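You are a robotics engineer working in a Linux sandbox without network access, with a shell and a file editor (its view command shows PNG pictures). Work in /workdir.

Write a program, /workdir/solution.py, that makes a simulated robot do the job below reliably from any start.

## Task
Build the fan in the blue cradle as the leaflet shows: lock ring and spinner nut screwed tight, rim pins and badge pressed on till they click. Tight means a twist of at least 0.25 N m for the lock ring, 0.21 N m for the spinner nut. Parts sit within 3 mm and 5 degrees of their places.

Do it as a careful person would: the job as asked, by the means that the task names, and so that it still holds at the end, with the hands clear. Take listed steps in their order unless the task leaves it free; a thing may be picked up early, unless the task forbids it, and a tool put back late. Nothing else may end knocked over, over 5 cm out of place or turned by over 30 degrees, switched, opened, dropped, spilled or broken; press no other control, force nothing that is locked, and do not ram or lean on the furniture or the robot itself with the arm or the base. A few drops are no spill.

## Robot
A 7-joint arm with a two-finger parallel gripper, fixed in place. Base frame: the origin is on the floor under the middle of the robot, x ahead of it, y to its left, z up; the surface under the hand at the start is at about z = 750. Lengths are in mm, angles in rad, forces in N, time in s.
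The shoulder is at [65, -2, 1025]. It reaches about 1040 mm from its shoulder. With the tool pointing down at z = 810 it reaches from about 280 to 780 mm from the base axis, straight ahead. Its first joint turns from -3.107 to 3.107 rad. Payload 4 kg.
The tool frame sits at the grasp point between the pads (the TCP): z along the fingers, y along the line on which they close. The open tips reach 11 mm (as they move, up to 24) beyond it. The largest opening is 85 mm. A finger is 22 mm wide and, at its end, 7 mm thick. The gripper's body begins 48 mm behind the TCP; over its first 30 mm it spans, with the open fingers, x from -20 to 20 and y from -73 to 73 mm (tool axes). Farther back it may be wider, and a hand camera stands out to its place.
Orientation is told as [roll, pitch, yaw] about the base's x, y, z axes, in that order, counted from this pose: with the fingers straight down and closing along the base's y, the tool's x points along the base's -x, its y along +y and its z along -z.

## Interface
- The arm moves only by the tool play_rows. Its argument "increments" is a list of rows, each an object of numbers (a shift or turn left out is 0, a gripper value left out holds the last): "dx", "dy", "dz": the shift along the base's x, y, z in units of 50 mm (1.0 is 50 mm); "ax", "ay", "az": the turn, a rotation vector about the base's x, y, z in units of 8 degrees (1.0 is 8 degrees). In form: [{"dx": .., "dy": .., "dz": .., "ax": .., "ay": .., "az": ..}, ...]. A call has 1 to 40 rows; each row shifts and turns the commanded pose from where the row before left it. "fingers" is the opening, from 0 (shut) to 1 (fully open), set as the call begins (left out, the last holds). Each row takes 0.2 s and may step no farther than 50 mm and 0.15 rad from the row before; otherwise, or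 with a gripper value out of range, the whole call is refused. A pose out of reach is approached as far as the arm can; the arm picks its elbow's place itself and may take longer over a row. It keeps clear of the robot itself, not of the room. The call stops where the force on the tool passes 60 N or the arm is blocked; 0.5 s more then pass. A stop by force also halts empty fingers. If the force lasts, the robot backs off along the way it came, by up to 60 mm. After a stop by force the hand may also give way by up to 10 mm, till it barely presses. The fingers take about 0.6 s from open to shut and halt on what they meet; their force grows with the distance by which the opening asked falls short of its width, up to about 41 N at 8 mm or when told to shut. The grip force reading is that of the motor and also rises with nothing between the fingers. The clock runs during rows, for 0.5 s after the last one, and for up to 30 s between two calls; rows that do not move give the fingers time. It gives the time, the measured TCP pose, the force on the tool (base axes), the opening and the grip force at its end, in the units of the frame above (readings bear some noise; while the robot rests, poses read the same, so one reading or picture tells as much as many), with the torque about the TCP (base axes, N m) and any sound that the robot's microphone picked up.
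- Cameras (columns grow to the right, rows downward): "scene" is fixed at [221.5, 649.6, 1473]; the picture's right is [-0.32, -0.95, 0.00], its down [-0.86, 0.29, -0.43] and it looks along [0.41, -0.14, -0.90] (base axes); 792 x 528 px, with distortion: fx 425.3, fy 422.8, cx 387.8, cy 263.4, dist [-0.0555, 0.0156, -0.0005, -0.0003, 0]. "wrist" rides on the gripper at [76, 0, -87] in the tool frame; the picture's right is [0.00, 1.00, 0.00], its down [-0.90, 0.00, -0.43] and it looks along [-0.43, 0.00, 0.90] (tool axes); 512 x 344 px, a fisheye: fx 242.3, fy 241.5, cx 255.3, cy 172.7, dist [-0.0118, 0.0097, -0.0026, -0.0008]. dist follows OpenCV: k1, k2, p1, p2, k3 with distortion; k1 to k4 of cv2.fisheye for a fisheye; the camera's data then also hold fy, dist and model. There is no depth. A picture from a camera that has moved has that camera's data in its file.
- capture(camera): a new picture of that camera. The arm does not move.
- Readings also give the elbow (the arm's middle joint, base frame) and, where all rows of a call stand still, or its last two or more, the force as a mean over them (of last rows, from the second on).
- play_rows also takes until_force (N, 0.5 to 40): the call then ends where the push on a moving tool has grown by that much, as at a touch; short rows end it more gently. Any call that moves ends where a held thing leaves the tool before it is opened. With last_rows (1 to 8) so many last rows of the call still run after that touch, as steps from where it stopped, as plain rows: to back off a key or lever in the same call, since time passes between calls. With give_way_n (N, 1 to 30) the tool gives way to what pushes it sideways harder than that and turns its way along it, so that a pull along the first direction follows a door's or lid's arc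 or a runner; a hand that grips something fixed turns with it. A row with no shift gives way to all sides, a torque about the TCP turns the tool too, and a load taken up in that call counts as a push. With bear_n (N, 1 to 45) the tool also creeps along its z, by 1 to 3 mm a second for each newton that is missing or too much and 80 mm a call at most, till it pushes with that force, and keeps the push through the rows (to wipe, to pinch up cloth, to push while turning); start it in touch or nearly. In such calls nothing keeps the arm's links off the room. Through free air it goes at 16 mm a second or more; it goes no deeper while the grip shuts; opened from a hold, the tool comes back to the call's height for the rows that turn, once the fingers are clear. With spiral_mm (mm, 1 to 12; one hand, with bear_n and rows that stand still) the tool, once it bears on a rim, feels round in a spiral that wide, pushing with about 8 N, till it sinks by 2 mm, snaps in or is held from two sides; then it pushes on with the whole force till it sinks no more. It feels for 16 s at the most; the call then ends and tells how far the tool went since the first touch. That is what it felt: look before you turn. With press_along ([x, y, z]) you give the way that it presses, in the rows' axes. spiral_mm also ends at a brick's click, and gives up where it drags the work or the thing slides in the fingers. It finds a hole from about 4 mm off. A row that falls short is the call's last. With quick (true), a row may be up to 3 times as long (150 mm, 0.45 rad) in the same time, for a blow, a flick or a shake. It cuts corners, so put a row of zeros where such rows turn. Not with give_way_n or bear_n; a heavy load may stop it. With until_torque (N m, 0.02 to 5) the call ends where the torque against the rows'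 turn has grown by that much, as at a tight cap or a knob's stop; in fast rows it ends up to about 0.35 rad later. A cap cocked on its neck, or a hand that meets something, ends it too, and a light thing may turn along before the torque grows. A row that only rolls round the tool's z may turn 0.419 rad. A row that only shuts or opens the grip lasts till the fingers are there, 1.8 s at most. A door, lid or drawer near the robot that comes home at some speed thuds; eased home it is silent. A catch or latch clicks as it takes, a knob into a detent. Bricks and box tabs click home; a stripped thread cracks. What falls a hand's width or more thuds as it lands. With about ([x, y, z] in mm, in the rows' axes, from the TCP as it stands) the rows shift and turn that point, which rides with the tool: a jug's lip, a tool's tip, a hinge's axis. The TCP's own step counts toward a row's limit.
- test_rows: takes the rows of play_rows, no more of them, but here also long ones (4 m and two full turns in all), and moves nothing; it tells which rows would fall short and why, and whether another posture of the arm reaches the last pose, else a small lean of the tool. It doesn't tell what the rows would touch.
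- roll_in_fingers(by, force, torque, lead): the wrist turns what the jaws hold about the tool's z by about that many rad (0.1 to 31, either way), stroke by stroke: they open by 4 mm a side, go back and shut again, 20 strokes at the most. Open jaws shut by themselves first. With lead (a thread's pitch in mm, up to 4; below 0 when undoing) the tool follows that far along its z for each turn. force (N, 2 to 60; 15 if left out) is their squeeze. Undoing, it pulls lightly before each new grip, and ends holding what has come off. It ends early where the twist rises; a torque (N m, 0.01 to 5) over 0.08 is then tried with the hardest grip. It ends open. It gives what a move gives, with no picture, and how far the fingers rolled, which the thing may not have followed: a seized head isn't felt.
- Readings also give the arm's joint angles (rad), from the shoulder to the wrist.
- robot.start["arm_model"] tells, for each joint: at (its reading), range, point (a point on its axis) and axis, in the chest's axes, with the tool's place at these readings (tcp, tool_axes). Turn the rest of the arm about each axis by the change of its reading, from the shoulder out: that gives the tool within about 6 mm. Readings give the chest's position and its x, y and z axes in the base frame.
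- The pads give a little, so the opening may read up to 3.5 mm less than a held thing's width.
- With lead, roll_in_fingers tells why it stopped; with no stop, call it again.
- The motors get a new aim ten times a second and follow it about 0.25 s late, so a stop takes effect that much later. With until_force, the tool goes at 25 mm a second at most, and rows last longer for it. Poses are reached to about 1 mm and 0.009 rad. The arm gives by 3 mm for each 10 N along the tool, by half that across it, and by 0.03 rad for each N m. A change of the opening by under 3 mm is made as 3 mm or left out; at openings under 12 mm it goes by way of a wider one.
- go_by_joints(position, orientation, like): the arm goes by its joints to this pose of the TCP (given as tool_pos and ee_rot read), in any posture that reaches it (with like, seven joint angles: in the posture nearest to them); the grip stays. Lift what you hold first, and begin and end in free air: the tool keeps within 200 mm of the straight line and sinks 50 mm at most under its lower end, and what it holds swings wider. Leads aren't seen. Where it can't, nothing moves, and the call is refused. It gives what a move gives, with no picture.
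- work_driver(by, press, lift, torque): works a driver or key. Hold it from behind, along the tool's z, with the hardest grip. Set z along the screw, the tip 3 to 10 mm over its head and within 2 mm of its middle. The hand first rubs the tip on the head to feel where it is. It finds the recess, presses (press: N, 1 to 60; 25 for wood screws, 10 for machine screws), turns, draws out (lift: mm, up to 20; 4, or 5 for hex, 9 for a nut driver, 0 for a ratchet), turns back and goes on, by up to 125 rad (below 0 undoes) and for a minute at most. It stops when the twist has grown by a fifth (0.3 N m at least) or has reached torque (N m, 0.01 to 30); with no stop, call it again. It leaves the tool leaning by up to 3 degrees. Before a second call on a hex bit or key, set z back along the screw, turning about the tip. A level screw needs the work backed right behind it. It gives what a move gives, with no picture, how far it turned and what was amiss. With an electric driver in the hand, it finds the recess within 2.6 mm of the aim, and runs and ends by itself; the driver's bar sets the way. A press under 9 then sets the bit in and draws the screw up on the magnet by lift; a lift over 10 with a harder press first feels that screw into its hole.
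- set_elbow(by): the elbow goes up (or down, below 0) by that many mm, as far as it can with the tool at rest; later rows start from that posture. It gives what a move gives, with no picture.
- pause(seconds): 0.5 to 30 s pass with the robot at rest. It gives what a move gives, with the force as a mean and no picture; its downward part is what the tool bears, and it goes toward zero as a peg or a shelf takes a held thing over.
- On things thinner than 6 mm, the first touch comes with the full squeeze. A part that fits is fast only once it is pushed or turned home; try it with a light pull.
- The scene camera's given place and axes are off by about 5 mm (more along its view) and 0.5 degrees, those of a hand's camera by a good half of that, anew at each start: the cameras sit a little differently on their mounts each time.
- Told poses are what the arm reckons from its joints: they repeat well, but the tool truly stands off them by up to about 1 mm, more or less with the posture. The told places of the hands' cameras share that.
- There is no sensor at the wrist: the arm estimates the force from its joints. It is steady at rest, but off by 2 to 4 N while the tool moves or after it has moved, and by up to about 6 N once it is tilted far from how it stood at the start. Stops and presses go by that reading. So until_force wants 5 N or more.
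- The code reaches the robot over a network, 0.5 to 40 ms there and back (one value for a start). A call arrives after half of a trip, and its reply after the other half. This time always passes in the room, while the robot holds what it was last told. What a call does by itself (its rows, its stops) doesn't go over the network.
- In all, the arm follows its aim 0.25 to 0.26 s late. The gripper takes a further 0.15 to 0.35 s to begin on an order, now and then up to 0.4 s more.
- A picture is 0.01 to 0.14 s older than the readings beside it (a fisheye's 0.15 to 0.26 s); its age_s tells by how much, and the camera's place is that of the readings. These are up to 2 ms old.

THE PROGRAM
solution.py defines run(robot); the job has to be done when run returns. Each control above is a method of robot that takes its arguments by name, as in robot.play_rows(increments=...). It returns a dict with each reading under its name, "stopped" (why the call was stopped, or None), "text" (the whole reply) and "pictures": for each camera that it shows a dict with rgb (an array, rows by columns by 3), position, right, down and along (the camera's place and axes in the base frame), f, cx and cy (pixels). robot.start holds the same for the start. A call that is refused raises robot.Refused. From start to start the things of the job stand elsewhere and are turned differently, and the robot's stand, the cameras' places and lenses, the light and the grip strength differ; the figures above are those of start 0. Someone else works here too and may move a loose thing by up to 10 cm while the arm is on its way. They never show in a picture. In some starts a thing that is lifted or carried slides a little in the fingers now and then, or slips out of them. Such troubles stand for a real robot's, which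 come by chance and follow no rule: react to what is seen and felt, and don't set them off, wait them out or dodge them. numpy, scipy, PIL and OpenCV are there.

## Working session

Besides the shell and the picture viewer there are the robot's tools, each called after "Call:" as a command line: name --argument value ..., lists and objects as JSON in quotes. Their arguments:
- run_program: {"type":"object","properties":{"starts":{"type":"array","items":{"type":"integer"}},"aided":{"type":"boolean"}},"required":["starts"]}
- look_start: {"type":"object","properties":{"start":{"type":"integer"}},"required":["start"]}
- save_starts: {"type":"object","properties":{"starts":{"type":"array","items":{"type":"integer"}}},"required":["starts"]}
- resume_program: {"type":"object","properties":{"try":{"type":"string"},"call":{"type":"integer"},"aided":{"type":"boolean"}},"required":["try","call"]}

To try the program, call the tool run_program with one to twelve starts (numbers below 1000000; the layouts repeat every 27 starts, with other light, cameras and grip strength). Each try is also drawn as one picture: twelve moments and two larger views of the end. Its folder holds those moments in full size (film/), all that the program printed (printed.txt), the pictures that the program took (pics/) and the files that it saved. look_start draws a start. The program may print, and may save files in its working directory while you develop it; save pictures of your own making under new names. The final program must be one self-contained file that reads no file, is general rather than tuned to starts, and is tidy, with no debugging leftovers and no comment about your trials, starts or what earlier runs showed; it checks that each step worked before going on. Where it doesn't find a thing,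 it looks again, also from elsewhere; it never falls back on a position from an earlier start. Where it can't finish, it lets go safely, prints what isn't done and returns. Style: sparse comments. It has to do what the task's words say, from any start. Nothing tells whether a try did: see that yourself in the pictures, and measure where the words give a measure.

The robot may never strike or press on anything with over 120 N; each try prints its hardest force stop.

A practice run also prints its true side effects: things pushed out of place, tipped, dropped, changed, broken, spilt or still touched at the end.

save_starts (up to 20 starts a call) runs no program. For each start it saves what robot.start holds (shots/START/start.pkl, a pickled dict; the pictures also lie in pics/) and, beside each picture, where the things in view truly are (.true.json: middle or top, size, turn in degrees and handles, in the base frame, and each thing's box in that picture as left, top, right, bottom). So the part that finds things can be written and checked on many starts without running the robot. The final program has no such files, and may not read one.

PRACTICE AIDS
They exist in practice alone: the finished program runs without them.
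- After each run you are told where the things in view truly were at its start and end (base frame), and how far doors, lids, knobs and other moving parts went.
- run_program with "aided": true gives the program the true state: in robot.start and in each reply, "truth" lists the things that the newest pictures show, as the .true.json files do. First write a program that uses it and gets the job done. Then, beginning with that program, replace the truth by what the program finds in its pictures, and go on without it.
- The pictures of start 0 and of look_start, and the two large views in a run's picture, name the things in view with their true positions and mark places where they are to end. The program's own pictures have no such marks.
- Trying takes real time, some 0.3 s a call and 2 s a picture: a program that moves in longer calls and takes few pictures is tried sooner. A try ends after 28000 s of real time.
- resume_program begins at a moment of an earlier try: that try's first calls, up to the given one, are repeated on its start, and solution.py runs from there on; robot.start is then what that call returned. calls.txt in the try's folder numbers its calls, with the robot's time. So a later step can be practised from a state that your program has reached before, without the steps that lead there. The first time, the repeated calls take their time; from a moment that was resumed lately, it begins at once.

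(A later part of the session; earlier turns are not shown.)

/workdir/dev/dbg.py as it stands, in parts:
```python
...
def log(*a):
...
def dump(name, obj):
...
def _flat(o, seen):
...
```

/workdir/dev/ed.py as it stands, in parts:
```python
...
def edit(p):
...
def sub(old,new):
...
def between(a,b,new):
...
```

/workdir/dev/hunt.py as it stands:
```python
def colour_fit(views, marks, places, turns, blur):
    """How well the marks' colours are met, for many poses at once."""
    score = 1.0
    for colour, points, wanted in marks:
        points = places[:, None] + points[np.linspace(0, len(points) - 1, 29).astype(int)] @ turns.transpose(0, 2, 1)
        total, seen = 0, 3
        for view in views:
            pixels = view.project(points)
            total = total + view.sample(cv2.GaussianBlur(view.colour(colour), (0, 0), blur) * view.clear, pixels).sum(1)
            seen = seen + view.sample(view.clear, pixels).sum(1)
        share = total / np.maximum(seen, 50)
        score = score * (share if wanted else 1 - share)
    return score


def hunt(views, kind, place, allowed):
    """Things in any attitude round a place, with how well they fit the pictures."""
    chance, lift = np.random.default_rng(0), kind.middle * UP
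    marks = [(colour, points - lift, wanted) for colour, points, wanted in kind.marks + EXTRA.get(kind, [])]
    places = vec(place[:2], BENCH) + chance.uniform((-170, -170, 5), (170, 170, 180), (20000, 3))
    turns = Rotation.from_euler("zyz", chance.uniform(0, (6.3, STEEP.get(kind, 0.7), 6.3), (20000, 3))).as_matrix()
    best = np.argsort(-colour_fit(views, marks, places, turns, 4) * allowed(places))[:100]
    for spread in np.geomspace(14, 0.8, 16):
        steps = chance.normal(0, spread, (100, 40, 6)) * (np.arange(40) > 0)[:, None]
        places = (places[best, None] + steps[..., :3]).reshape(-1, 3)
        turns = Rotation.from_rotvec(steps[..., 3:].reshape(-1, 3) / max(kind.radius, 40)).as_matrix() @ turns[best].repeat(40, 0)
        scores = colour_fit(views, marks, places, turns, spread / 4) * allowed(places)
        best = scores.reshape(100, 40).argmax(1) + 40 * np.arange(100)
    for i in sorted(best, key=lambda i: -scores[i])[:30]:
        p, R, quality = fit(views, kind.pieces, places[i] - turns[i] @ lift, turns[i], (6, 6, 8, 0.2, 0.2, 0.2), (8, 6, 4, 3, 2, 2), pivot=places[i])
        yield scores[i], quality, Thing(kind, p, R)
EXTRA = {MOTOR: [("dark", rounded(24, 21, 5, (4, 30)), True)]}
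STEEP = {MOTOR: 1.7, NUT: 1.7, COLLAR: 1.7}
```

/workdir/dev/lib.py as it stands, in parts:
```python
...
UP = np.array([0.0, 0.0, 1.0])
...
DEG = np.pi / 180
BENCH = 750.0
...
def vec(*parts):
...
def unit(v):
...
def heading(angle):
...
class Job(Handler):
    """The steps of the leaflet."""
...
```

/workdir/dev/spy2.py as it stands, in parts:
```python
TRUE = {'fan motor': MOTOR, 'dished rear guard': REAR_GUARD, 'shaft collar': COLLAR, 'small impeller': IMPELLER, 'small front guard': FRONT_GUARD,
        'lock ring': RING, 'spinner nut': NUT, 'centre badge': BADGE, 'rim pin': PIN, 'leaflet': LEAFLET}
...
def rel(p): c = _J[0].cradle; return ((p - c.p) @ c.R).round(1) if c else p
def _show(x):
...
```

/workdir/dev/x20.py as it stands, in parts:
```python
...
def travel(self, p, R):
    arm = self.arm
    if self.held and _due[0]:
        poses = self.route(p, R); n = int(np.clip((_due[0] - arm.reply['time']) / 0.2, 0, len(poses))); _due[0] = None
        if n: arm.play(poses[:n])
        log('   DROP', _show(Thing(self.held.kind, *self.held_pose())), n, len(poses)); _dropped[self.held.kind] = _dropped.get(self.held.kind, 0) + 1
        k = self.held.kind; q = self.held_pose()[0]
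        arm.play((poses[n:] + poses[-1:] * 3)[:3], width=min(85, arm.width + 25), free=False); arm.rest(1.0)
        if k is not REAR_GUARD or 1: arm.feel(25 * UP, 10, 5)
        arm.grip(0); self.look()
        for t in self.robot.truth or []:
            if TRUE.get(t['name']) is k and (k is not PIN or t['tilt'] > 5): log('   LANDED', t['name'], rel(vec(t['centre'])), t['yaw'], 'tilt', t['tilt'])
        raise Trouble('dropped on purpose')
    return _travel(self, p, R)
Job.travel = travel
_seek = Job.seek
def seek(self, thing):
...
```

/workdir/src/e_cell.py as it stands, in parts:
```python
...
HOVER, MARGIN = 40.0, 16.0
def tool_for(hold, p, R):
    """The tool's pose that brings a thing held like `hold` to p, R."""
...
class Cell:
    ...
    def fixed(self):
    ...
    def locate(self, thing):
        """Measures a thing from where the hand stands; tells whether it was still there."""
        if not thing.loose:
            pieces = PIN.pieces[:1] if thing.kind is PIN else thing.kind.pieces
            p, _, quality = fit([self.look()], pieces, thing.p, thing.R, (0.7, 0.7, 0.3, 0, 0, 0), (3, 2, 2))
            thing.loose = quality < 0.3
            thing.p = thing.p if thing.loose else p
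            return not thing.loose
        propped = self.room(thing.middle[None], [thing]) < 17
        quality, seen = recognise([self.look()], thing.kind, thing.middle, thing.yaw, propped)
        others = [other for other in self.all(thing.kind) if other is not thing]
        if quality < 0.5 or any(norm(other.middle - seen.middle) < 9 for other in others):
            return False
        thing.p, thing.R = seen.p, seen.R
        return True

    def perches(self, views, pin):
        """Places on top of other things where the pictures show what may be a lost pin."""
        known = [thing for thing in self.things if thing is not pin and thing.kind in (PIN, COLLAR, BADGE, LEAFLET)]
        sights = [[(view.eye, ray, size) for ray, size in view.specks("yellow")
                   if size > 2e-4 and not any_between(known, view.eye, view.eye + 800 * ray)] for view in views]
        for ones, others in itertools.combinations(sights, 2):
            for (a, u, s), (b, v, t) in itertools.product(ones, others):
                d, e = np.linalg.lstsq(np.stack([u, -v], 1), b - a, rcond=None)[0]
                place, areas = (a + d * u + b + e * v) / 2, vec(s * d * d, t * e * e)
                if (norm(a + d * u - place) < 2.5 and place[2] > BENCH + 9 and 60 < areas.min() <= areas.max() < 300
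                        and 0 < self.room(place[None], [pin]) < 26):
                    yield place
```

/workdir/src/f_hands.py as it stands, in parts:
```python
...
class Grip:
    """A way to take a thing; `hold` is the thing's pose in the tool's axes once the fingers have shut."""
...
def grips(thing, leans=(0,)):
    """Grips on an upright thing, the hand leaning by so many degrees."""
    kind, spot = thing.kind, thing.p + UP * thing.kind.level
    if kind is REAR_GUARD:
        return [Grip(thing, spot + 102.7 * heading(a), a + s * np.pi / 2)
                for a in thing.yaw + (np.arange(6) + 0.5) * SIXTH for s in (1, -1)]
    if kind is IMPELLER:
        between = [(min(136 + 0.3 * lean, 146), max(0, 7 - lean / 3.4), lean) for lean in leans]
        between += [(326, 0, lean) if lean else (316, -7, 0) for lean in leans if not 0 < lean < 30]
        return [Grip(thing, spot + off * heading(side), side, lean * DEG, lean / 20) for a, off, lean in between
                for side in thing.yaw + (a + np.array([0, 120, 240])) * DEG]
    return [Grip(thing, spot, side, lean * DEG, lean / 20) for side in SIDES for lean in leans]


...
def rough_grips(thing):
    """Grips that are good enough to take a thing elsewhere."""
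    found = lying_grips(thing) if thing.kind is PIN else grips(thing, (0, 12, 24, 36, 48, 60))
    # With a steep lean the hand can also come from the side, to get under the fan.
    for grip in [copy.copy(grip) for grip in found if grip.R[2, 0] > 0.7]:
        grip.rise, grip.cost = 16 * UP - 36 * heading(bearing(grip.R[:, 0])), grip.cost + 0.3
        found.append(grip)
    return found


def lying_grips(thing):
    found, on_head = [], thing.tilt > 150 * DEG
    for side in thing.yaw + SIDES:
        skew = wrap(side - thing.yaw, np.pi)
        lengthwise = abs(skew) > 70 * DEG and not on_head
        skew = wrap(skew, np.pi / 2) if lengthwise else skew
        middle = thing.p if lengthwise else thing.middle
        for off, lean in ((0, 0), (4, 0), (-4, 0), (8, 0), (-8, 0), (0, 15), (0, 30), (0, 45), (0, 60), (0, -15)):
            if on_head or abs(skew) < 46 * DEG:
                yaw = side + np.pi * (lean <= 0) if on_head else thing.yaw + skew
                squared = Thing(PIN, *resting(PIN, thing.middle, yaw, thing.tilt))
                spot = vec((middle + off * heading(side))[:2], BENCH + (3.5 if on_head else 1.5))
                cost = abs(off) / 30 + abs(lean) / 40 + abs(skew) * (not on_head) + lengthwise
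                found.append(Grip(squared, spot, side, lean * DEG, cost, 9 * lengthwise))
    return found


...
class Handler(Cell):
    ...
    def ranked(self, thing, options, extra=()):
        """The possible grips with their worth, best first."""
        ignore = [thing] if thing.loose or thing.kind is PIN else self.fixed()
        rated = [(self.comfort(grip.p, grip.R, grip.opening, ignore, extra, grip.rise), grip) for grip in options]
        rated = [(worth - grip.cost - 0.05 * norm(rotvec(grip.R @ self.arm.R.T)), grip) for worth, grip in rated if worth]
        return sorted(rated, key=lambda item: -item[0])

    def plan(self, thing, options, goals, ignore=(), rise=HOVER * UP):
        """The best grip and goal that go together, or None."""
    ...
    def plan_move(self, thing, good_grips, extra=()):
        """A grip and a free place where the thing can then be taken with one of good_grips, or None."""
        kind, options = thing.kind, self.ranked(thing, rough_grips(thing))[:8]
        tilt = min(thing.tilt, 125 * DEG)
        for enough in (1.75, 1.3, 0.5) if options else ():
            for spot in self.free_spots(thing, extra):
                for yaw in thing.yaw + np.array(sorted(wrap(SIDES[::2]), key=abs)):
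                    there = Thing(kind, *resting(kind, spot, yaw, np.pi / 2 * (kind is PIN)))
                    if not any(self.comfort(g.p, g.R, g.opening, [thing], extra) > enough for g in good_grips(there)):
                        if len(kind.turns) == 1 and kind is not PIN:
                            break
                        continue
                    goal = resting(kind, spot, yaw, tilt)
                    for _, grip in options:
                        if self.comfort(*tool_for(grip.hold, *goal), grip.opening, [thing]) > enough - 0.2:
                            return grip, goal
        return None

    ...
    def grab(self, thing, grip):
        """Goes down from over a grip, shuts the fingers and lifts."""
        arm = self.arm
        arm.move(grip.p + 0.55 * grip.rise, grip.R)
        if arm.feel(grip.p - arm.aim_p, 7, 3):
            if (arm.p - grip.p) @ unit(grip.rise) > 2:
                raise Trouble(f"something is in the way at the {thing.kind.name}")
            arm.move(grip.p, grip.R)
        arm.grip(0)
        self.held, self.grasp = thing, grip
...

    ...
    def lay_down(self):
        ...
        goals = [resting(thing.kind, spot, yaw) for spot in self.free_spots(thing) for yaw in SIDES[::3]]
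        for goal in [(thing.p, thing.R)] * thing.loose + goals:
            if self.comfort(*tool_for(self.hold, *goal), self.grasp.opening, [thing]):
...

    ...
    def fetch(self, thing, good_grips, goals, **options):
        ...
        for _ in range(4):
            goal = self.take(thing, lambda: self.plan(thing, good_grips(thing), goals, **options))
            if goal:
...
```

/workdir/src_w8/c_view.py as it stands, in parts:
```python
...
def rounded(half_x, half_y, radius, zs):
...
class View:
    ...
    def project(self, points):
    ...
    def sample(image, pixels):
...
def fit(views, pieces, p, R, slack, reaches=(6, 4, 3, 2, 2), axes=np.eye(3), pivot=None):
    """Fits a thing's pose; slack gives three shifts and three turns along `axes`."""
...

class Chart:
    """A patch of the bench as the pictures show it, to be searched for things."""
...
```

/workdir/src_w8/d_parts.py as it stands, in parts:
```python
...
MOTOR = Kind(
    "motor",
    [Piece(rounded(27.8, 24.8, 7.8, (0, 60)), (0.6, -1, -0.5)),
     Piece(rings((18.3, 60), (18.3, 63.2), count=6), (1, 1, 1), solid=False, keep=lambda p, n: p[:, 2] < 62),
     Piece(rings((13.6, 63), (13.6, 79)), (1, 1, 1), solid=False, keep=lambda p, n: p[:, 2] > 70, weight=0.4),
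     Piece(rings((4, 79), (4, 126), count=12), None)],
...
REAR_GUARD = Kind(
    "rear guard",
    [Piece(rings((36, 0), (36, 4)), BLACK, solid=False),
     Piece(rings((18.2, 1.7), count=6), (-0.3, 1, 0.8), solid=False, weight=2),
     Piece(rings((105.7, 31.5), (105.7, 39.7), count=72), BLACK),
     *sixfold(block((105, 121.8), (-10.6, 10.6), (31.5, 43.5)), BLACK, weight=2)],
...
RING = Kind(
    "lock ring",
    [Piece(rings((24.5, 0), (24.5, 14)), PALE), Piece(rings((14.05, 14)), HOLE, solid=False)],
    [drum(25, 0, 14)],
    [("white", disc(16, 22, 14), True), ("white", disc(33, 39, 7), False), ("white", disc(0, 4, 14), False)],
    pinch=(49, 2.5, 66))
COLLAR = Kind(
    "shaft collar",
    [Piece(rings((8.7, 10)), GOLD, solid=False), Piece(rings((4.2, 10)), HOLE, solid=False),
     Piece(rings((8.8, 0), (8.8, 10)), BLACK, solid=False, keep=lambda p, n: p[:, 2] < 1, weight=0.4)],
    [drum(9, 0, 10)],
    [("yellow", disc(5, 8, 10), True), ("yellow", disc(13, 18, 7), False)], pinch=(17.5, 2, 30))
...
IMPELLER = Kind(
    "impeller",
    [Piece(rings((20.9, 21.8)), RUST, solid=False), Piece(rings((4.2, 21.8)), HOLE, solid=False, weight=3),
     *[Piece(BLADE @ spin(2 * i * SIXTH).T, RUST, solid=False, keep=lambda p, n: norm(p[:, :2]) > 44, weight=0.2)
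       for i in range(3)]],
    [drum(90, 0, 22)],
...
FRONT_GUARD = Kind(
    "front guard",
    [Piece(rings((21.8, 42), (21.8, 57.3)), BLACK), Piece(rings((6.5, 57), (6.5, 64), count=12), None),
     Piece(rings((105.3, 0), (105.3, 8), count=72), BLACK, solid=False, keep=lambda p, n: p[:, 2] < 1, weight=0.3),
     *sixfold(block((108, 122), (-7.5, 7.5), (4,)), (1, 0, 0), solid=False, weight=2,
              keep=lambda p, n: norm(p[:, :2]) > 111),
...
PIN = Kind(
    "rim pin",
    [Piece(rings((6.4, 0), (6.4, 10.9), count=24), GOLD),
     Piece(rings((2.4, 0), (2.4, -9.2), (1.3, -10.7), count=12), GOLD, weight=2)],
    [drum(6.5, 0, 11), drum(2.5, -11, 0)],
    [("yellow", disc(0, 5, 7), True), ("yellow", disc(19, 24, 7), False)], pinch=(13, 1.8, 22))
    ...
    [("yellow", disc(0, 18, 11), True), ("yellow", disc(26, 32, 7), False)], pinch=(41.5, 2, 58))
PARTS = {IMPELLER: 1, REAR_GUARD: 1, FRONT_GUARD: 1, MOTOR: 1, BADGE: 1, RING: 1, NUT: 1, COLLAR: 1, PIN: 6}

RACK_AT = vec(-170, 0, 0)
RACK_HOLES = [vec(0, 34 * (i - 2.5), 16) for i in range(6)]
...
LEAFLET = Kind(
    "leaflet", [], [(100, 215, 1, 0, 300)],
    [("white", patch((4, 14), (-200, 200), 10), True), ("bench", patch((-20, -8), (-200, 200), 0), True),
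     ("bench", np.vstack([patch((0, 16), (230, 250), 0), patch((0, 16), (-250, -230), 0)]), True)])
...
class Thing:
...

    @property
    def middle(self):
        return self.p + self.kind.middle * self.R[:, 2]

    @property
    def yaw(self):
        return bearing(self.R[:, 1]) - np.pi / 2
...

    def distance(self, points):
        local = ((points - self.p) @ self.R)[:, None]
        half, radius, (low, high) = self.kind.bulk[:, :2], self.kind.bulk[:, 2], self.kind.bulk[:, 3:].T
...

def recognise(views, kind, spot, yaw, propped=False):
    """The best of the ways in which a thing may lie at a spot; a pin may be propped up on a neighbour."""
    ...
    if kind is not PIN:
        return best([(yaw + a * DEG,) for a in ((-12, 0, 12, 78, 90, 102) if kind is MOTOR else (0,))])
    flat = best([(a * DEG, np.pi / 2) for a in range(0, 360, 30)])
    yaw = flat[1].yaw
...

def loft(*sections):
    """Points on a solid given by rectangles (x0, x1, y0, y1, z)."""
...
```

```bash
cd /workdir && PYTHONPATH=dev python - <<'E'
from ed import *
edit('src/c_view.py')
sub('''class Chart:''','''def colour_fit(views, marks, places, turns, blur):
    """How well the pictures show the marks (see Chart.match), for many poses at once."""
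    score = 1.0
    for colour, points, wanted in marks:
        points = places[:, None] + points[np.linspace(0, len(points) - 1, 29).astype(int)] @ turns.transpose(0, 2, 1)
        total = seen = 0
        for view in views:
            pixels, soft = view.project(points), cv2.GaussianBlur(view.colour(colour), (0, 0), blur)
            total, seen = total + view.sample(soft * view.clear, pixels), seen + view.sample(view.clear, pixels)
        share = total.sum(1) / np.maximum(seen.sum(1), 50)
        score = score * (share if wanted else 1 - share)
    return score


class Chart:''')
edit('src/d_parts.py')
sub('''    def distance(self, points):
        local''','''    @property
    def tumbled(self):
        return self.loose and self.kind is not PIN and (self.tilt > DEG or self.p[2] > BENCH + 1)

    def distance(self, points):
        local''')
sub('''        return best([(yaw + a * DEG,) for a in ((-12, 0, 12, 78, 90, 102) if kind is MOTOR else (0,))])
''','''        upright = best([(yaw + a * DEG,) for a in ((-12, 0, 12, 78, 90, 102) if kind is MOTOR else (0,))])
        leaning = fit_freely(views, upright[1]) if kind.radius > 85 and upright[0] < 0.55 else upright
        return leaning if leaning[0] > upright[0] + 0.15 else upright
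''')
sub('''def recognise(''','''def fit_freely(views, thing):
    p, R, quality = fit(views, thing.kind.pieces, thing.p, thing.R, (6, 6, 8, 0.2, 0.2, 0.2), (8, 6, 4, 3, 2, 2),
                        pivot=thing.middle)
    return quality, Thing(thing.kind, p, R)


def recognise(''')
sub('''def loft(''','''def hunt(views, kind, place, allowed):
    """Searches round a place for a thing in any attitude; gives candidates as (worth, thing)."""
    chance, lift = np.random.default_rng(0), kind.middle * UP
    sides = [("dark", rounded(24, 21, 5, (4, 30)), True)] * (kind is MOTOR)
    marks = [(colour, points - lift, wanted) for colour, points, wanted in kind.marks + sides]
    places = vec(place[:2], BENCH) + chance.uniform((-170, -170, 5), (170, 170, 180), (20000, 3))
    angles = chance.uniform(0, (360, 40 if kind.radius > 85 else 100, 360), places.shape)
    turns = Rotation.from_euler("zyz", angles, degrees=True).as_matrix()
    best = np.argsort(-colour_fit(views, marks, places, turns, 4) * allowed(places))[:100]
    for spread in np.geomspace(14, 0.8, 16):
        steps = (chance.normal(0, spread, (100, 40, 6)) * (np.arange(40) > 0)[:, None]).reshape(-1, 6)
        places = places[best].repeat(40, 0) + steps[:, :3]
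        turns = Rotation.from_rotvec(steps[:, 3:] / max(kind.radius, 40)).as_matrix() @ turns[best].repeat(40, 0)
        scores = colour_fit(views, marks, places, turns, spread / 4) * allowed(places)
        best = scores.reshape(100, 40).argmax(1) + 40 * np.arange(100)
    for i in sorted(best, key=lambda i: -scores[i])[:30]:
        quality, thing = fit_freely(views, Thing(kind, places[i] - turns[i] @ lift, turns[i]))
        yield scores[i] * quality, thing


def loft(''')
edit('src/e_cell.py')
between('''        if not thing.loose:
            pieces''','''        propped =''','''        if thing.tumbled or not thing.loose:
            pieces = PIN.pieces[:1] if thing.kind is PIN else thing.kind.pieces
            p, _, quality = fit([self.look()], pieces, thing.p, thing.R, (0.7, 0.7, 0.3, 0, 0, 0), (3, 2, 2))
            thing.p, thing.loose = (p, thing.loose) if quality > 0.3 else (thing.p, True)
            return quality > 0.3
''')
sub('''    def perches(''','''    def tumbles(self, views, thing):
        """The likeliest pose, if there is one, of a lost thing that has toppled or lies on others."""
        def allowed(places):
            return np.min([places[:, 2] - BENCH - 4] + [other.distance(places) for other in others], 0) > 0

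        others = [other for other in self.things if other is not thing and (other.loose or other.kind in (PIN, LEAFLET))]
        worth, seen = max(hunt(views, thing.kind, thing.p, allowed), key=lambda found: found[0])
        return [seen] if worth > 0.2 else []

    def perches(''')
edit('src/f_hands.py')
sub('''    found = lying_grips(thing) if''','''    if thing.tumbled:
        return tumbled_grips(thing)
    found = lying_grips(thing) if''')
sub('''def lying_grips(''','''def tumbled_grips(thing):
    found = grips(Thing(thing.kind, BENCH * UP, np.eye(3)), (-70, -60, -45, -30, -15, 0, 15, 30, 45, 60, 85))
    for grip in found:
        grip.p, grip.R = tool_for(grip.hold, thing.p, thing.R)
        grip.rise, grip.cost = 2 * HOVER * UP, grip.cost / 3 + 3 * abs(grip.R[2, 1])
    return [grip for grip in found if abs(grip.R[2, 1]) < 0.35 and grip.R[2, 2] < -0.4]


def lying_grips(''')
sub('''    return [Grip(thing, spot, side, lean * DEG, lean / 20) for side in SIDES for lean in leans]''','''    return [Grip(thing, spot + 8 * int(lean / 65) * heading(side), side, lean * DEG, abs(lean) / 20)
            for side in SIDES for lean in leans]''')
sub("max(0, 7 - lean / 3.4), lean) for lean in leans]","max(0, 7 - lean / 3.4), lean) for lean in leans if 0 <= lean <= 60]")
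sub("for lean in leans if not 0 < lean < 30]","for lean in leans if lean in (0, 36, 48, 60)]")
sub('''else self.fixed()
''','''else self.fixed()
        if thing.tumbled:
            ignore += [other for other in self.things if other.kind in HOLLOW and other.distance(thing.p[None])[0] < 3]
''')
sub("tilt = min(thing.tilt, 125 * DEG)","tilt = min(thing.tilt, 125 * DEG) * (kind is PIN)")
sub("[(thing.p, thing.R)] * thing.loose + goals","[(thing.p, thing.R)] * (thing.loose and not thing.tumbled) + goals")
sub("self.plan(thing, good_grips(thing), goals, **options))","self.plan(thing, [] if thing.tumbled else good_grips(thing), goals, **options))")
sub('''            if (arm.p - grip.p) @ unit(grip.rise) > 2:
''','''            if (arm.p - grip.p) @ unit(grip.rise) > 2:
                arm.missed.append((grip.p, grip.R))
''')
edit('src/d_parts.py')
sub('''COLLAR: 1, PIN: 6}
''','''COLLAR: 1, PIN: 6}
HOLLOW = IMPELLER, REAR_GUARD, FRONT_GUARD
''')
sub("if kind.radius > 85 and upright","if kind in HOLLOW and upright")
sub("40 if kind.radius > 85 else","40 if kind in HOLLOW else")
edit('dev/x20.py')
sub('''_seek = Job.seek''','''_tumbles = Job.tumbles; _nt = [0]
def tumbles(self, views, thing):
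    _nt[0] += 1; seen = {}; root = _flat([self, thing], seen)
    raw = [dict(v.__dict__, rgb=v.rgb.astype(np.float16), colours=None) for v in views]
    dump(f'tumble{_nt[0]}', (root, seen, raw, _lies.get(thing.kind)))
    r = _tumbles(self, views, thing); log('tumbles', _show(r), [rel(t.p + t.R[:, 2] * t.kind.height / 2) for t in r]); return r
Job.tumbles = tumbles
_look = Job.look; _lies = {}
def look(self):
    v = _look(self)
    for t in self.robot.truth or []: _lies[TRUE.get(t['name'])] = t
    return v
Job.look = look
_seek = Job.seek''')
sub('''        for t in self.robot.truth or []:
            if TRUE.get(t['name']) is thing.kind and thing''','''        for t in _lies.values():
            if TRUE.get(t['name']) is thing.kind and thing''')
edit(None)
E
cat > dev/x21.py <<'E'
# no pins; fewer motor drops
Job.rack_pins = functools.wraps(Job.rack_pins)(lambda self: None)
Job.fit_pin = functools.wraps(Job.fit_pin)(lambda self: None)
DROP.update({MOTOR: 0.35, REAR_GUARD: 0.35, RING: 0.4, COLLAR: 0.4})
E
dev/build.sh dev/spy2.py dev/x11.py dev/x20.py dev/x21.py && OMP_NUM_THREADS=1 python dev/mock.py 1 2
```

```text
1 The fan is built.
      m:pin*6 | m:collar m:ring | m:impeller m:nut | m:badge 22 s
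2 The fan is built.
      m:pin*6 | m:collar | m:impeller | m:badge 19 s
```

Call:
run_program --starts '[78,79,82,83,86,88,89,90]' --aided true

```text
start 78: the program ran to its end; ended at 596 s after 387 calls; force stops 0; side effects: none; picture: runs/064_start78/film.png
truly, at the start (base frame, mm): fan motor middle [536.0, 385.0, 813.0], turned -138.0 degrees; dished rear guard middle [105.0, 512.0, 772.0], turned -44.0 degrees; shaft collar middle [540.0, 303.0, 755.0], turned -123.0 degrees; small impeller middle [434.0, 683.0, 761.0], turned 109.0 degrees; small front guard middle [592.0, -5.0, 782.0], turned 106.0 degrees; lock ring middle [449.0, 223.0, 757.0], turned -40.0 degrees; spinner nut middle [530.0, 207.0, 761.0], turned 133.0 degrees; centre badge middle [260.0, 599.0, 755.0], turned 12.0 degrees; rim pin middle [346.0, 478.0, 756.0], turned -114.0 degrees; rim pin middle [273.0, 414.0, 756.0], turned 76.0 degrees; rim pin middle [298.0, 292.0, 756.0], turned -22.0 degrees; rim pin middle [492.0, 280.0, 756.0], turned 39.0 degrees; rim pin middle [421.0, 108.0, 756.0], turned 0.0 degrees; rim pin middle [584.0, 287.0, 756.0], turned 135.0 degrees
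truly, at the end (base frame, mm): fan motor middle [375.0, 361.0, 823.0], turned -45.0 degrees; dished rear guard middle [299.0, 384.0, 817.0], turned 23.0 degrees; shaft collar middle [580.0, 361.0, 755.0], turned -137.0 degrees; small impeller middle [434.0, 683.0, 761.0], turned 109.0 degrees; small front guard middle [592.0, -5.0, 782.0], turned 106.0 degrees; lock ring middle [456.0, 167.0, 757.0], turned -39.0 degrees; spinner nut middle [530.0, 207.0, 761.0], turned 133.0 degrees; centre badge middle [260.0, 599.0, 755.0], turned 12.0 degrees; rim pin middle [523.0, 347.0, 757.0], turned -144.0 degrees; rim pin middle [408.0, 537.0, 756.0], turned -104.0 degrees; rim pin middle [435.0, 261.0, 756.0], turned 37.0 degrees; rim pin middle [649.0, 260.0, 757.0], turned 9.0 degrees; rim pin middle [688.0, 179.0, 756.0], turned -150.0 degrees; rim pin middle [597.0, 277.0, 757.0], turned 14.0 degrees; leaflet middle [709.0, 453.0, 883.0], turned -53.0 degrees
Stopped: the rear guard was not found. Not done: rear guard, lock ring, shaft collar, impeller, spinner nut, front guard, rim pin 1, rim pin 2, rim pin 3, rim pin 4, rim pin 5, rim pin 6, badge.

start 79: the program ran to its end; ended at 863 s after 430 calls; force stops 0; side effects: none; picture: runs/064_start79/film.png
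truly, at the start (base frame, mm): fan motor middle [582.0, 207.0, 813.0], turned 91.0 degrees; dished rear guard middle [289.0, 465.0, 772.0], turned -53.0 degrees; shaft collar middle [635.0, 156.0, 755.0], turned -36.0 degrees; small impeller middle [561.0, 673.0, 761.0], turned 47.0 degrees; small front guard middle [766.0, -19.0, 782.0], turned 86.0 degrees; lock ring middle [959.0, 150.0, 757.0], turned -180.0 degrees; spinner nut middle [686.0, 328.0, 761.0], turned 130.0 degrees; centre badge middle [469.0, 535.0, 755.0], turned -96.0 degrees; rim pin middle [532.0, 460.0, 756.0], turned 84.0 degrees; rim pin middle [441.0, 284.0, 756.0], turned -130.0 degrees; rim pin middle [686.0, 261.0, 756.0], turned -90.0 degrees; rim pin middle [574.0, 417.0, 756.0], turned -105.0 degrees; rim pin middle [565.0, 104.0, 756.0], turned 24.0 degrees; rim pin middle [432.0, 332.0, 756.0], turned -143.0 degrees
truly, at the end (base frame, mm): fan motor middle [551.0, 325.0, 823.0], turned 136.0 degrees; dished rear guard middle [552.0, 325.0, 842.0], turned 14.0 degrees; shaft collar middle [551.0, 326.0, 845.0], turned 10.0 degrees; small impeller middle [561.0, 673.0, 761.0], turned 47.0 degrees; small front guard middle [766.0, -19.0, 782.0], turned 86.0 degrees; lock ring middle [551.0, 325.0, 831.0], turned -8.0 degrees; spinner nut middle [686.0, 185.0, 761.0], turned 124.0 degrees; centre badge middle [469.0, 535.0, 755.0], turned -96.0 degrees; rim pin middle [541.0, 189.0, 757.0], turned -156.0 degrees; rim pin middle [196.0, 610.0, 757.0], turned 81.0 degrees; rim pin middle [524.0, 101.0, 756.0], turned -151.0 degrees; rim pin middle [579.0, 48.0, 756.0], turned 14.0 degrees; rim pin middle [580.0, 119.0, 756.0], turned 174.0 degrees; rim pin middle [124.0, 498.0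, 757.0], turned -114.0 degrees; leaflet middle [801.0, 419.0, 883.0], turned -50.0 degrees
Stopped: the shaft collar was not found. Not done: shaft collar, impeller, spinner nut, front guard, rim pin 1, rim pin 2, rim pin 3, rim pin 4, rim pin 5, rim pin 6, badge.

start 82: the program ran to its end; ended at 867 s after 469 calls; force stops 0; side effects: none; picture: runs/064_start82/film.png
truly, at the start (base frame, mm): fan motor middle [479.0, 226.0, 813.0], turned -83.0 degrees; dished rear guard middle [184.0, 509.0, 772.0], turned -45.0 degrees; shaft collar middle [598.0, 376.0, 755.0], turned 100.0 degrees; small impeller middle [419.0, 646.0, 761.0], turned -25.0 degrees; small front guard middle [639.0, 22.0, 782.0], turned 125.0 degrees; lock ring middle [608.0, 286.0, 757.0], turned -70.0 degrees; spinner nut middle [735.0, 277.0, 761.0], turned -102.0 degrees; centre badge middle [264.0, 769.0, 755.0], turned 121.0 degrees; rim pin middle [386.0, 461.0, 756.0], turned -16.0 degrees; rim pin middle [532.0, 470.0, 756.0], turned 42.0 degrees; rim pin middle [476.0, 133.0, 756.0], turned -151.0 degrees; rim pin middle [208.0, 290.0, 756.0], turned -30.0 degrees; rim pin middle [346.0, 337.0, 756.0], turned -140.0 degrees; rim pin middle [563.0, 416.0, 756.0], turned 68.0 degrees; leaflet middle [750.0, 495.0, 883.0], turned -42.0 degrees
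truly, at the end (base frame, mm): fan motor middle [445.0, 361.0, 823.0], turned -44.0 degrees; dished rear guard middle [445.0, 361.0, 842.0], turned -45.0 degrees; shaft collar middle [445.0, 360.0, 845.0], turned 67.0 degrees; small impeller middle [419.0, 646.0, 761.0], turned -25.0 degrees; small front guard middle [639.0, 22.0, 782.0], turned 125.0 degrees; lock ring middle [445.0, 361.0, 831.0], turned -53.0 degrees; spinner nut middle [735.0, 277.0, 761.0], turned -102.0 degrees; centre badge middle [264.0, 769.0, 755.0], turned 121.0 degrees; rim pin middle [596.0, 347.0, 756.0], turned -166.0 degrees; rim pin middle [435.0, 222.0, 757.0], turned -138.0 degrees; rim pin middle [435.0, 116.0, 756.0], turned 28.0 degrees; rim pin middle [73.0, 632.0, 757.0], turned 90.0 degrees; rim pin middle [488.0, 240.0, 756.0], turned 40.0 degrees; rim pin middle [524.0, 277.0, 756.0], turned -141.0 degrees
Stopped: the shaft collar was not found. Not done: shaft collar, impeller, spinner nut, front guard, rim pin 1, rim pin 2, rim pin 3, rim pin 4, rim pin 5, rim pin 6, badge.

start 83: the program ran to its end; ended at 891 s after 452 calls; force stops 0; side effects: none; picture: runs/064_start83/film.png
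truly, at the start (base frame, mm): fan motor middle [419.0, 474.0, 813.0], turned -123.0 degrees; dished rear guard middle [94.0, 535.0, 772.0], turned -40.0 degrees; shaft collar middle [452.0, 326.0, 755.0], turned -129.0 degrees; small impeller middle [337.0, 745.0, 761.0], turned -77.0 degrees; small front guard middle [511.0, 105.0, 782.0], turned 5.0 degrees; lock ring middle [597.0, 379.0, 757.0], turned -45.0 degrees; spinner nut middle [713.0, 224.0, 761.0], turned 94.0 degrees; centre badge middle [112.0, 763.0, 755.0], turned 113.0 degrees; rim pin middle [479.0, 378.0, 756.0], turned 27.0 degrees; rim pin middle [229.0, 409.0, 756.0], turned 145.0 degrees; rim pin middle [326.0, 272.0, 756.0], turned 59.0 degrees; rim pin middle [277.0, 174.0, 756.0], turned 18.0 degrees; rim pin middle [493.0, 459.0, 756.0], turned -100.0 degrees; rim pin middle [265.0, 301.0, 756.0], turned -94.0 degrees
truly, at the end (base frame, mm): fan motor middle [339.0, 396.0, 823.0], turned -44.0 degrees; dished rear guard middle [339.0, 396.0, 842.0], turned 74.0 degrees; small impeller middle [332.0, 397.0, 861.0], turned -149.0 degrees; small front guard middle [511.0, 105.0, 782.0], turned 5.0 degrees; lock ring middle [339.0, 396.0, 831.0], turned -65.0 degrees; spinner nut middle [713.0, 224.0, 761.0], turned 94.0 degrees; centre badge middle [112.0, 763.0, 755.0], turned 113.0 degrees; rim pin middle [489.0, 385.0, 757.0], turned 25.0 degrees; rim pin middle [373.0, 572.0, 756.0], turned -95.0 degrees; rim pin middle [433.0, 328.0, 756.0], turned -122.0 degrees; rim pin middle [686.0, 119.0, 756.0], turned 168.0 degrees; rim pin middle [508.0, 472.0, 756.0], turned -160.0 degrees; rim pin middle [614.0, 296.0, 756.0], turned 27.0 degrees
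Stopped: the impeller was not found. Not done: impeller, spinner nut, front guard, rim pin 1, rim pin 2, rim pin 3, rim pin 4, rim pin 5, rim pin 6, badge.

start 86: the program ran to its end; ended at 552 s after 351 calls; force stops 0; side effects: none; picture: runs/064_start86/film.png
truly, at the start (base frame, mm): fan motor middle [706.0, 152.0, 813.0], turned 150.0 degrees; dished rear guard middle [97.0, 571.0, 772.0], turned -49.0 degrees; shaft collar middle [644.0, 238.0, 755.0], turned -97.0 degrees; small impeller middle [308.0, 694.0, 761.0], turned -47.0 degrees; small front guard middle [542.0, 59.0, 782.0], turned -141.0 degrees; lock ring middle [510.0, 433.0, 757.0], turned -53.0 degrees; spinner nut middle [513.0, 295.0, 761.0], turned -132.0 degrees; centre badge middle [178.0, 768.0, 755.0], turned 12.0 degrees; rim pin middle [226.0, 448.0, 756.0], turned -36.0 degrees; rim pin middle [286.0, 473.0, 756.0], turned 98.0 degrees; rim pin middle [288.0, 287.0, 756.0], turned -116.0 degrees; rim pin middle [208.0, 386.0, 756.0], turned -80.0 degrees; rim pin middle [449.0, 506.0, 756.0], turned 150.0 degrees; rim pin middle [559.0, 345.0, 756.0], turned -156.0 degrees
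truly, at the end (base frame, mm): fan motor middle [375.0, 361.0, 823.0], turned 135.0 degrees; dished rear guard middle [376.0, 360.0, 842.0], turned -44.0 degrees; shaft collar middle [644.0, 238.0, 755.0], turned -97.0 degrees; small impeller middle [308.0, 694.0, 761.0], turned -47.0 degrees; small front guard middle [542.0, 59.0, 782.0], turned -141.0 degrees; lock ring middle [381.0, 401.0, 833.0], turned -80.0 degrees; spinner nut middle [544.0, 255.0, 761.0], turned -132.0 degrees; centre badge middle [178.0, 768.0, 755.0], turned 12.0 degrees; rim pin middle [226.0, 448.0, 756.0], turned -36.0 degrees; rim pin middle [522.0, 453.0, 756.0], turned -143.0 degrees; rim pin middle [434.0, 257.0, 757.0], turned 64.0 degrees; rim pin middle [208.0, 386.0, 756.0], turned -80.0 degrees; rim pin middle [634.0, 314.0, 757.0], turned 1.0 degrees; rim pin middle [559.0, 382.0, 757.0], turned -156.0 degrees
Stopped: the lock ring was not found. Not done: lock ring, shaft collar, impeller, spinner nut, front guard, rim pin 1, rim pin 2, rim pin 3, rim pin 4, rim pin 5, rim pin 6, badge.

start 88: the program ran to its end; ended at 609 s after 381 calls; force stops 0; side effects: none; picture: runs/064_start88/film.png
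truly, at the start (base frame, mm): fan motor middle [575.0, 427.0, 813.0], turned -125.0 degrees; dished rear guard middle [222.0, 464.0, 772.0], turned -53.0 degrees; shaft collar middle [799.0, 234.0, 755.0], turned 27.0 degrees; small impeller middle [421.0, 613.0, 761.0], turned -136.0 degrees; small front guard middle [784.0, 21.0, 782.0], turned 138.0 degrees; lock ring middle [537.0, 175.0, 757.0], turned -44.0 degrees; spinner nut middle [680.0, 170.0, 761.0], turned -50.0 degrees; centre badge middle [215.0, 715.0, 755.0], turned -43.0 degrees; rim pin middle [437.0, 210.0, 756.0], turned 40.0 degrees; rim pin middle [436.0, 436.0, 756.0], turned 59.0 degrees; rim pin middle [540.0, 492.0, 756.0], turned 20.0 degrees; rim pin middle [357.0, 361.0, 756.0], turned -36.0 degrees; rim pin middle [578.0, 275.0, 756.0], turned -70.0 degrees; rim pin middle [384.0, 392.0, 756.0], turned -78.0 degrees
truly, at the end (base frame, mm): fan motor middle [481.0, 325.0, 823.0], turned -44.0 degrees; dished rear guard middle [481.0, 325.0, 842.0], turned -104.0 degrees; shaft collar middle [799.0, 234.0, 755.0], turned 27.0 degrees; small impeller middle [421.0, 613.0, 761.0], turned -136.0 degrees; small front guard middle [784.0, 21.0, 782.0], turned 138.0 degrees; lock ring middle [495.0, 288.0, 832.0], turned 5.0 degrees; spinner nut middle [680.0, 170.0, 761.0], turned -50.0 degrees; centre badge middle [215.0, 715.0, 755.0], turned -43.0 degrees; rim pin middle [472.0, 84.0, 757.0], turned 40.0 degrees; rim pin middle [635.0, 278.0, 756.0], turned -2.0 degrees; rim pin middle [615.0, 84.0, 757.0], turned 169.0 degrees; rim pin middle [126.0, 608.0, 757.0], turned 83.0 degrees; rim pin middle [615.0, 153.0, 756.0], turned -9.0 degrees; rim pin middle [596.0, 207.0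, 756.0], turned -169.0 degrees
Stopped: the lock ring was not found. Not done: lock ring, shaft collar, impeller, spinner nut, front guard, rim pin 1, rim pin 2, rim pin 3, rim pin 4, rim pin 5, rim pin 6, badge.

start 89: the program ran to its end; ended at 366 s after 223 calls; force stops 0; side effects: none; picture: runs/064_start89/film.png
truly, at the start (base frame, mm): fan motor middle [919.0, 119.0, 813.0], turned 160.0 degrees; dished rear guard middle [204.0, 446.0, 772.0], turned -143.0 degrees; shaft collar middle [858.0, 13.0, 755.0], turned -96.0 degrees; small impeller middle [464.0, 576.0, 761.0], turned 30.0 degrees; small front guard middle [661.0, -3.0, 782.0], turned -47.0 degrees; lock ring middle [499.0, 116.0, 757.0], turned 0.0 degrees; spinner nut middle [613.0, 299.0, 761.0], turned -124.0 degrees; centre badge middle [339.0, 726.0, 755.0], turned 106.0 degrees; rim pin middle [500.0, -55.0, 756.0], turned 15.0 degrees; rim pin middle [622.0, 188.0, 756.0], turned -148.0 degrees; rim pin middle [656.0, 252.0, 756.0], turned 56.0 degrees; rim pin middle [391.0, 305.0, 756.0], turned 78.0 degrees; rim pin middle [380.0, 348.0, 756.0], turned 80.0 degrees; rim pin middle [590.0, 222.0, 756.0], turned 15.0 degrees
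truly, at the end (base frame, mm): fan motor middle [480.0, 255.0, 823.0], turned 135.0 degrees; dished rear guard middle [204.0, 446.0, 772.0], turned -143.0 degrees; shaft collar middle [858.0, 13.0, 755.0], turned -96.0 degrees; small impeller middle [464.0, 576.0, 761.0], turned 30.0 degrees; small front guard middle [661.0, -3.0, 782.0], turned -47.0 degrees; lock ring middle [499.0, 116.0, 757.0], turned 0.0 degrees; spinner nut middle [613.0, 299.0, 761.0], turned -124.0 degrees; centre badge middle [339.0, 726.0, 755.0], turned 106.0 degrees; rim pin middle [500.0, -55.0, 756.0], turned 15.0 degrees; rim pin middle [622.0, 188.0, 756.0], turned -148.0 degrees; rim pin middle [656.0, 252.0, 756.0], turned 56.0 degrees; rim pin middle [391.0, 305.0, 756.0], turned 78.0 degrees; rim pin middle [380.0, 348.0, 756.0], turned 80.0 degrees; rim pin middle [590.0, 222.0, 756.0], turned 15.0 degrees
Stopped: the motor was not found. Not done: motor, racking the last pins, clearing the cradle's surroundings, rear guard, lock ring, shaft collar, impeller, spinner nut, front guard, rim pin 1, rim pin 2, rim pin 3, rim pin 4, rim pin 5, rim pin 6, badge.

start 90: the program ran to its end; ended at 331 s after 214 calls; force stops 0; side effects: none; picture: runs/064_start90/film.png
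truly, at the start (base frame, mm): fan motor middle [559.0, 202.0, 813.0], turned -59.0 degrees; dished rear guard middle [214.0, 513.0, 772.0], turned -34.0 degrees; shaft collar middle [877.0, 245.0, 755.0], turned -56.0 degrees; small impeller middle [444.0, 663.0, 761.0], turned -45.0 degrees; small front guard middle [754.0, 36.0, 782.0], turned 89.0 degrees; lock ring middle [654.0, 305.0, 757.0], turned -46.0 degrees; spinner nut middle [486.0, 129.0, 761.0], turned -143.0 degrees; centre badge middle [303.0, 707.0, 755.0], turned 148.0 degrees; rim pin middle [344.0, 330.0, 756.0], turned -124.0 degrees; rim pin middle [369.0, 282.0, 756.0], turned 81.0 degrees; rim pin middle [611.0, 410.0, 756.0], turned -107.0 degrees; rim pin middle [250.0, 300.0, 756.0], turned -96.0 degrees; rim pin middle [453.0, 492.0, 756.0], turned -136.0 degrees; rim pin middle [453.0, 184.0, 756.0], turned 4.0 degrees
truly, at the end (base frame, mm): fan motor middle [499.0, 307.0, 814.0], turned -45.0 degrees; dished rear guard middle [214.0, 513.0, 772.0], turned -34.0 degrees; shaft collar middle [877.0, 245.0, 755.0], turned -56.0 degrees; small impeller middle [444.0, 663.0, 761.0], turned -45.0 degrees; small front guard middle [754.0, 36.0, 782.0], turned 89.0 degrees; lock ring middle [654.0, 305.0, 757.0], turned -46.0 degrees; spinner nut middle [486.0, 129.0, 761.0], turned -143.0 degrees; centre badge middle [303.0, 707.0, 755.0], turned 148.0 degrees; rim pin middle [344.0, 330.0, 756.0], turned -124.0 degrees; rim pin middle [369.0, 282.0, 756.0], turned 81.0 degrees; rim pin middle [611.0, 410.0, 756.0], turned -107.0 degrees; rim pin middle [250.0, 300.0, 756.0], turned -96.0 degrees; rim pin middle [453.0, 492.0, 756.0], turned -136.0 degrees; rim pin middle [453.0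, 184.0, 756.0], turned 4.0 degrees
Stopped: the motor was not found. Not done: motor, racking the last pins, clearing the cradle's surroundings, rear guard, lock ring, shaft collar, impeller, spinner nut, front guard, rim pin 1, rim pin 2, rim pin 3, rim pin 4, rim pin 5, rim pin 6, badge.
```

```bash
cd /workdir && cat > dev/drops.sh <<'E'
#!/bin/bash
for d in /workdir/runs/$1*; do echo "=== $(basename $d): $(tail -1 $d/printed.txt | cut -c1-60)"; grep -E "TROUBLE|DROP|LIES|^tumbles|Error|REFUSED" $d/log.txt | grep -v "on purpose" | sed -E 's/ +/ /g; s/\[ /[/g; s/\. / /g; s/ \]/]/g; s/^[a-z_]+\(.*TROUBLE/ !/; s/array//' | cut -c1-${2:-110} | uniq -c | sed -E 's/^ +1 //' | head -${3:-30} | tr '\n' '|' | sed 's/| DROP/\n DROP/g'; echo; done
E
chmod +x dev/drops.sh; dev/drops.sh 064
```

```text
=== 064_start78: Stopped: the rear guard was not found. Not done: rear guard,
 DROP shaft collar@[145.2 -145.4 19.7]y-0t0 3 3| LIES shaft collar [144.8 -144.9 5] -137.0 tilt 0
 DROP rim pin@[123.1 -265.9 25.9]y-261t90 9 9
 DROP rear guard@[-69 138.9 152.1]y61t0 9 19| LIES dished rear guard [-63.9 147 22] 15.0 tilt 1
 DROP rear guard@[-24.9 74.2 153.4]y15t0 5 7| ! the rear guard is not to be found| LIES dished rear guard [-37.7 69.9 67] 23.0 tilt 41|      3  ! the rear guard was not found|
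=== 064_start79: Stopped: the shaft collar was not found. Not done: shaft col
 LIES spinner nut [38.2 -89 11] 122.0 tilt 0
 DROP spinner nut@[-4.8 -195.2 19.3]y-0t0 4 4| LIES spinner nut [-4.1 -193.7 11] 124.0 tilt 0
 DROP shaft collar@[-0.9 0.2 151.3]y60t0 11 11| ! the shaft collar is not to be found| LIES shaft collar [-0.1 1.5 95] 10.0 tilt 0|      4  ! the shaft collar was not found|
=== 064_start82: Stopped: the shaft collar was not found. Not done: shaft col
 DROP shaft collar@[-30.6 -195 19.8]y-0t0 6 6| LIES shaft collar [-30 -195.4 5] 92.0 tilt 0
 DROP rear guard@[-82.1 262.6 151.3]y23t0 4 19| LIES dished rear guard [-62 235.2 22] -31.0 tilt 0| ! the rear guard does not sit in its place
 DROP shaft collar@[0.1 -0.7 152]y-30t0 8 8| ! the shaft collar is not to be found| LIES shaft collar [-0.4 -0.2 95] 67.0 tilt 0|      4  ! the shaft collar was not found|
=== 064_start83: Stopped: the impeller was not found. Not done: impeller, spi
 DROP lock ring@[163.7 -184 151.6]y7t0 4 27| LIES lock ring [156.2 -168.4 7] -27.0 tilt 0
 DROP impeller@[69.6 255.4 19.5]y43t0 6 6| LIES small impeller [62 251.7 11] -72.0 tilt 0
 DROP impeller@[0.1 -0.1 152.1]y-30t0 14 14| ! the impeller is not to be found| LIES small impeller [-4.8 5.7 111] -149.0 tilt 0|      3  ! the impeller was not found|
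=== 064_start86: Stopped: the lock ring was not found. Not done: lock ring, s
 DROP lock ring@[90.7 70.8 152.2]y-12t0 5 8| ! the lock ring is not to be found| LIES lock ring [33.3 24.1 83] -80.0 tilt 3|      4  ! the lock ring was not found|
=== 064_start88: Stopped: the lock ring was not found. Not done: lock ring, s
 DROP lock ring@[-105.1 -169.9 20.6]y0t0 3 3| LIES lock ring [-105.8 -169.4 7] -46.0 tilt 0| LIES dished rear guard [-30.1 322.1 22] -53.0 tilt 0
 DROP lock ring@[-32.4 -71.6 151.6]y38t0 8 11| ! the lock ring is not to be found| LIES lock ring [-16.7 -36.4 82] 5.0 tilt 3|      4  ! the lock ring was not found|
=== 064_start89: Stopped: the motor was not found. Not done: motor, racking t
 DROP motor@[0 0.4 54.5]y-225t0 16 16| ! the motor is not to be found| LIES fan motor [-0.2 0.9 73] 135.0 tilt 0|      4  ! the motor was not found|
=== 064_start90: Stopped: the motor was not found. Not done: motor, racking t
 DROP motor@[-4.2 -36.5 54]y-228t0 4 5| ! the motor is not to be found| LIES fan motor [-0 -26.1 64] -45.0 tilt 62|      4  ! the motor was not found|
```

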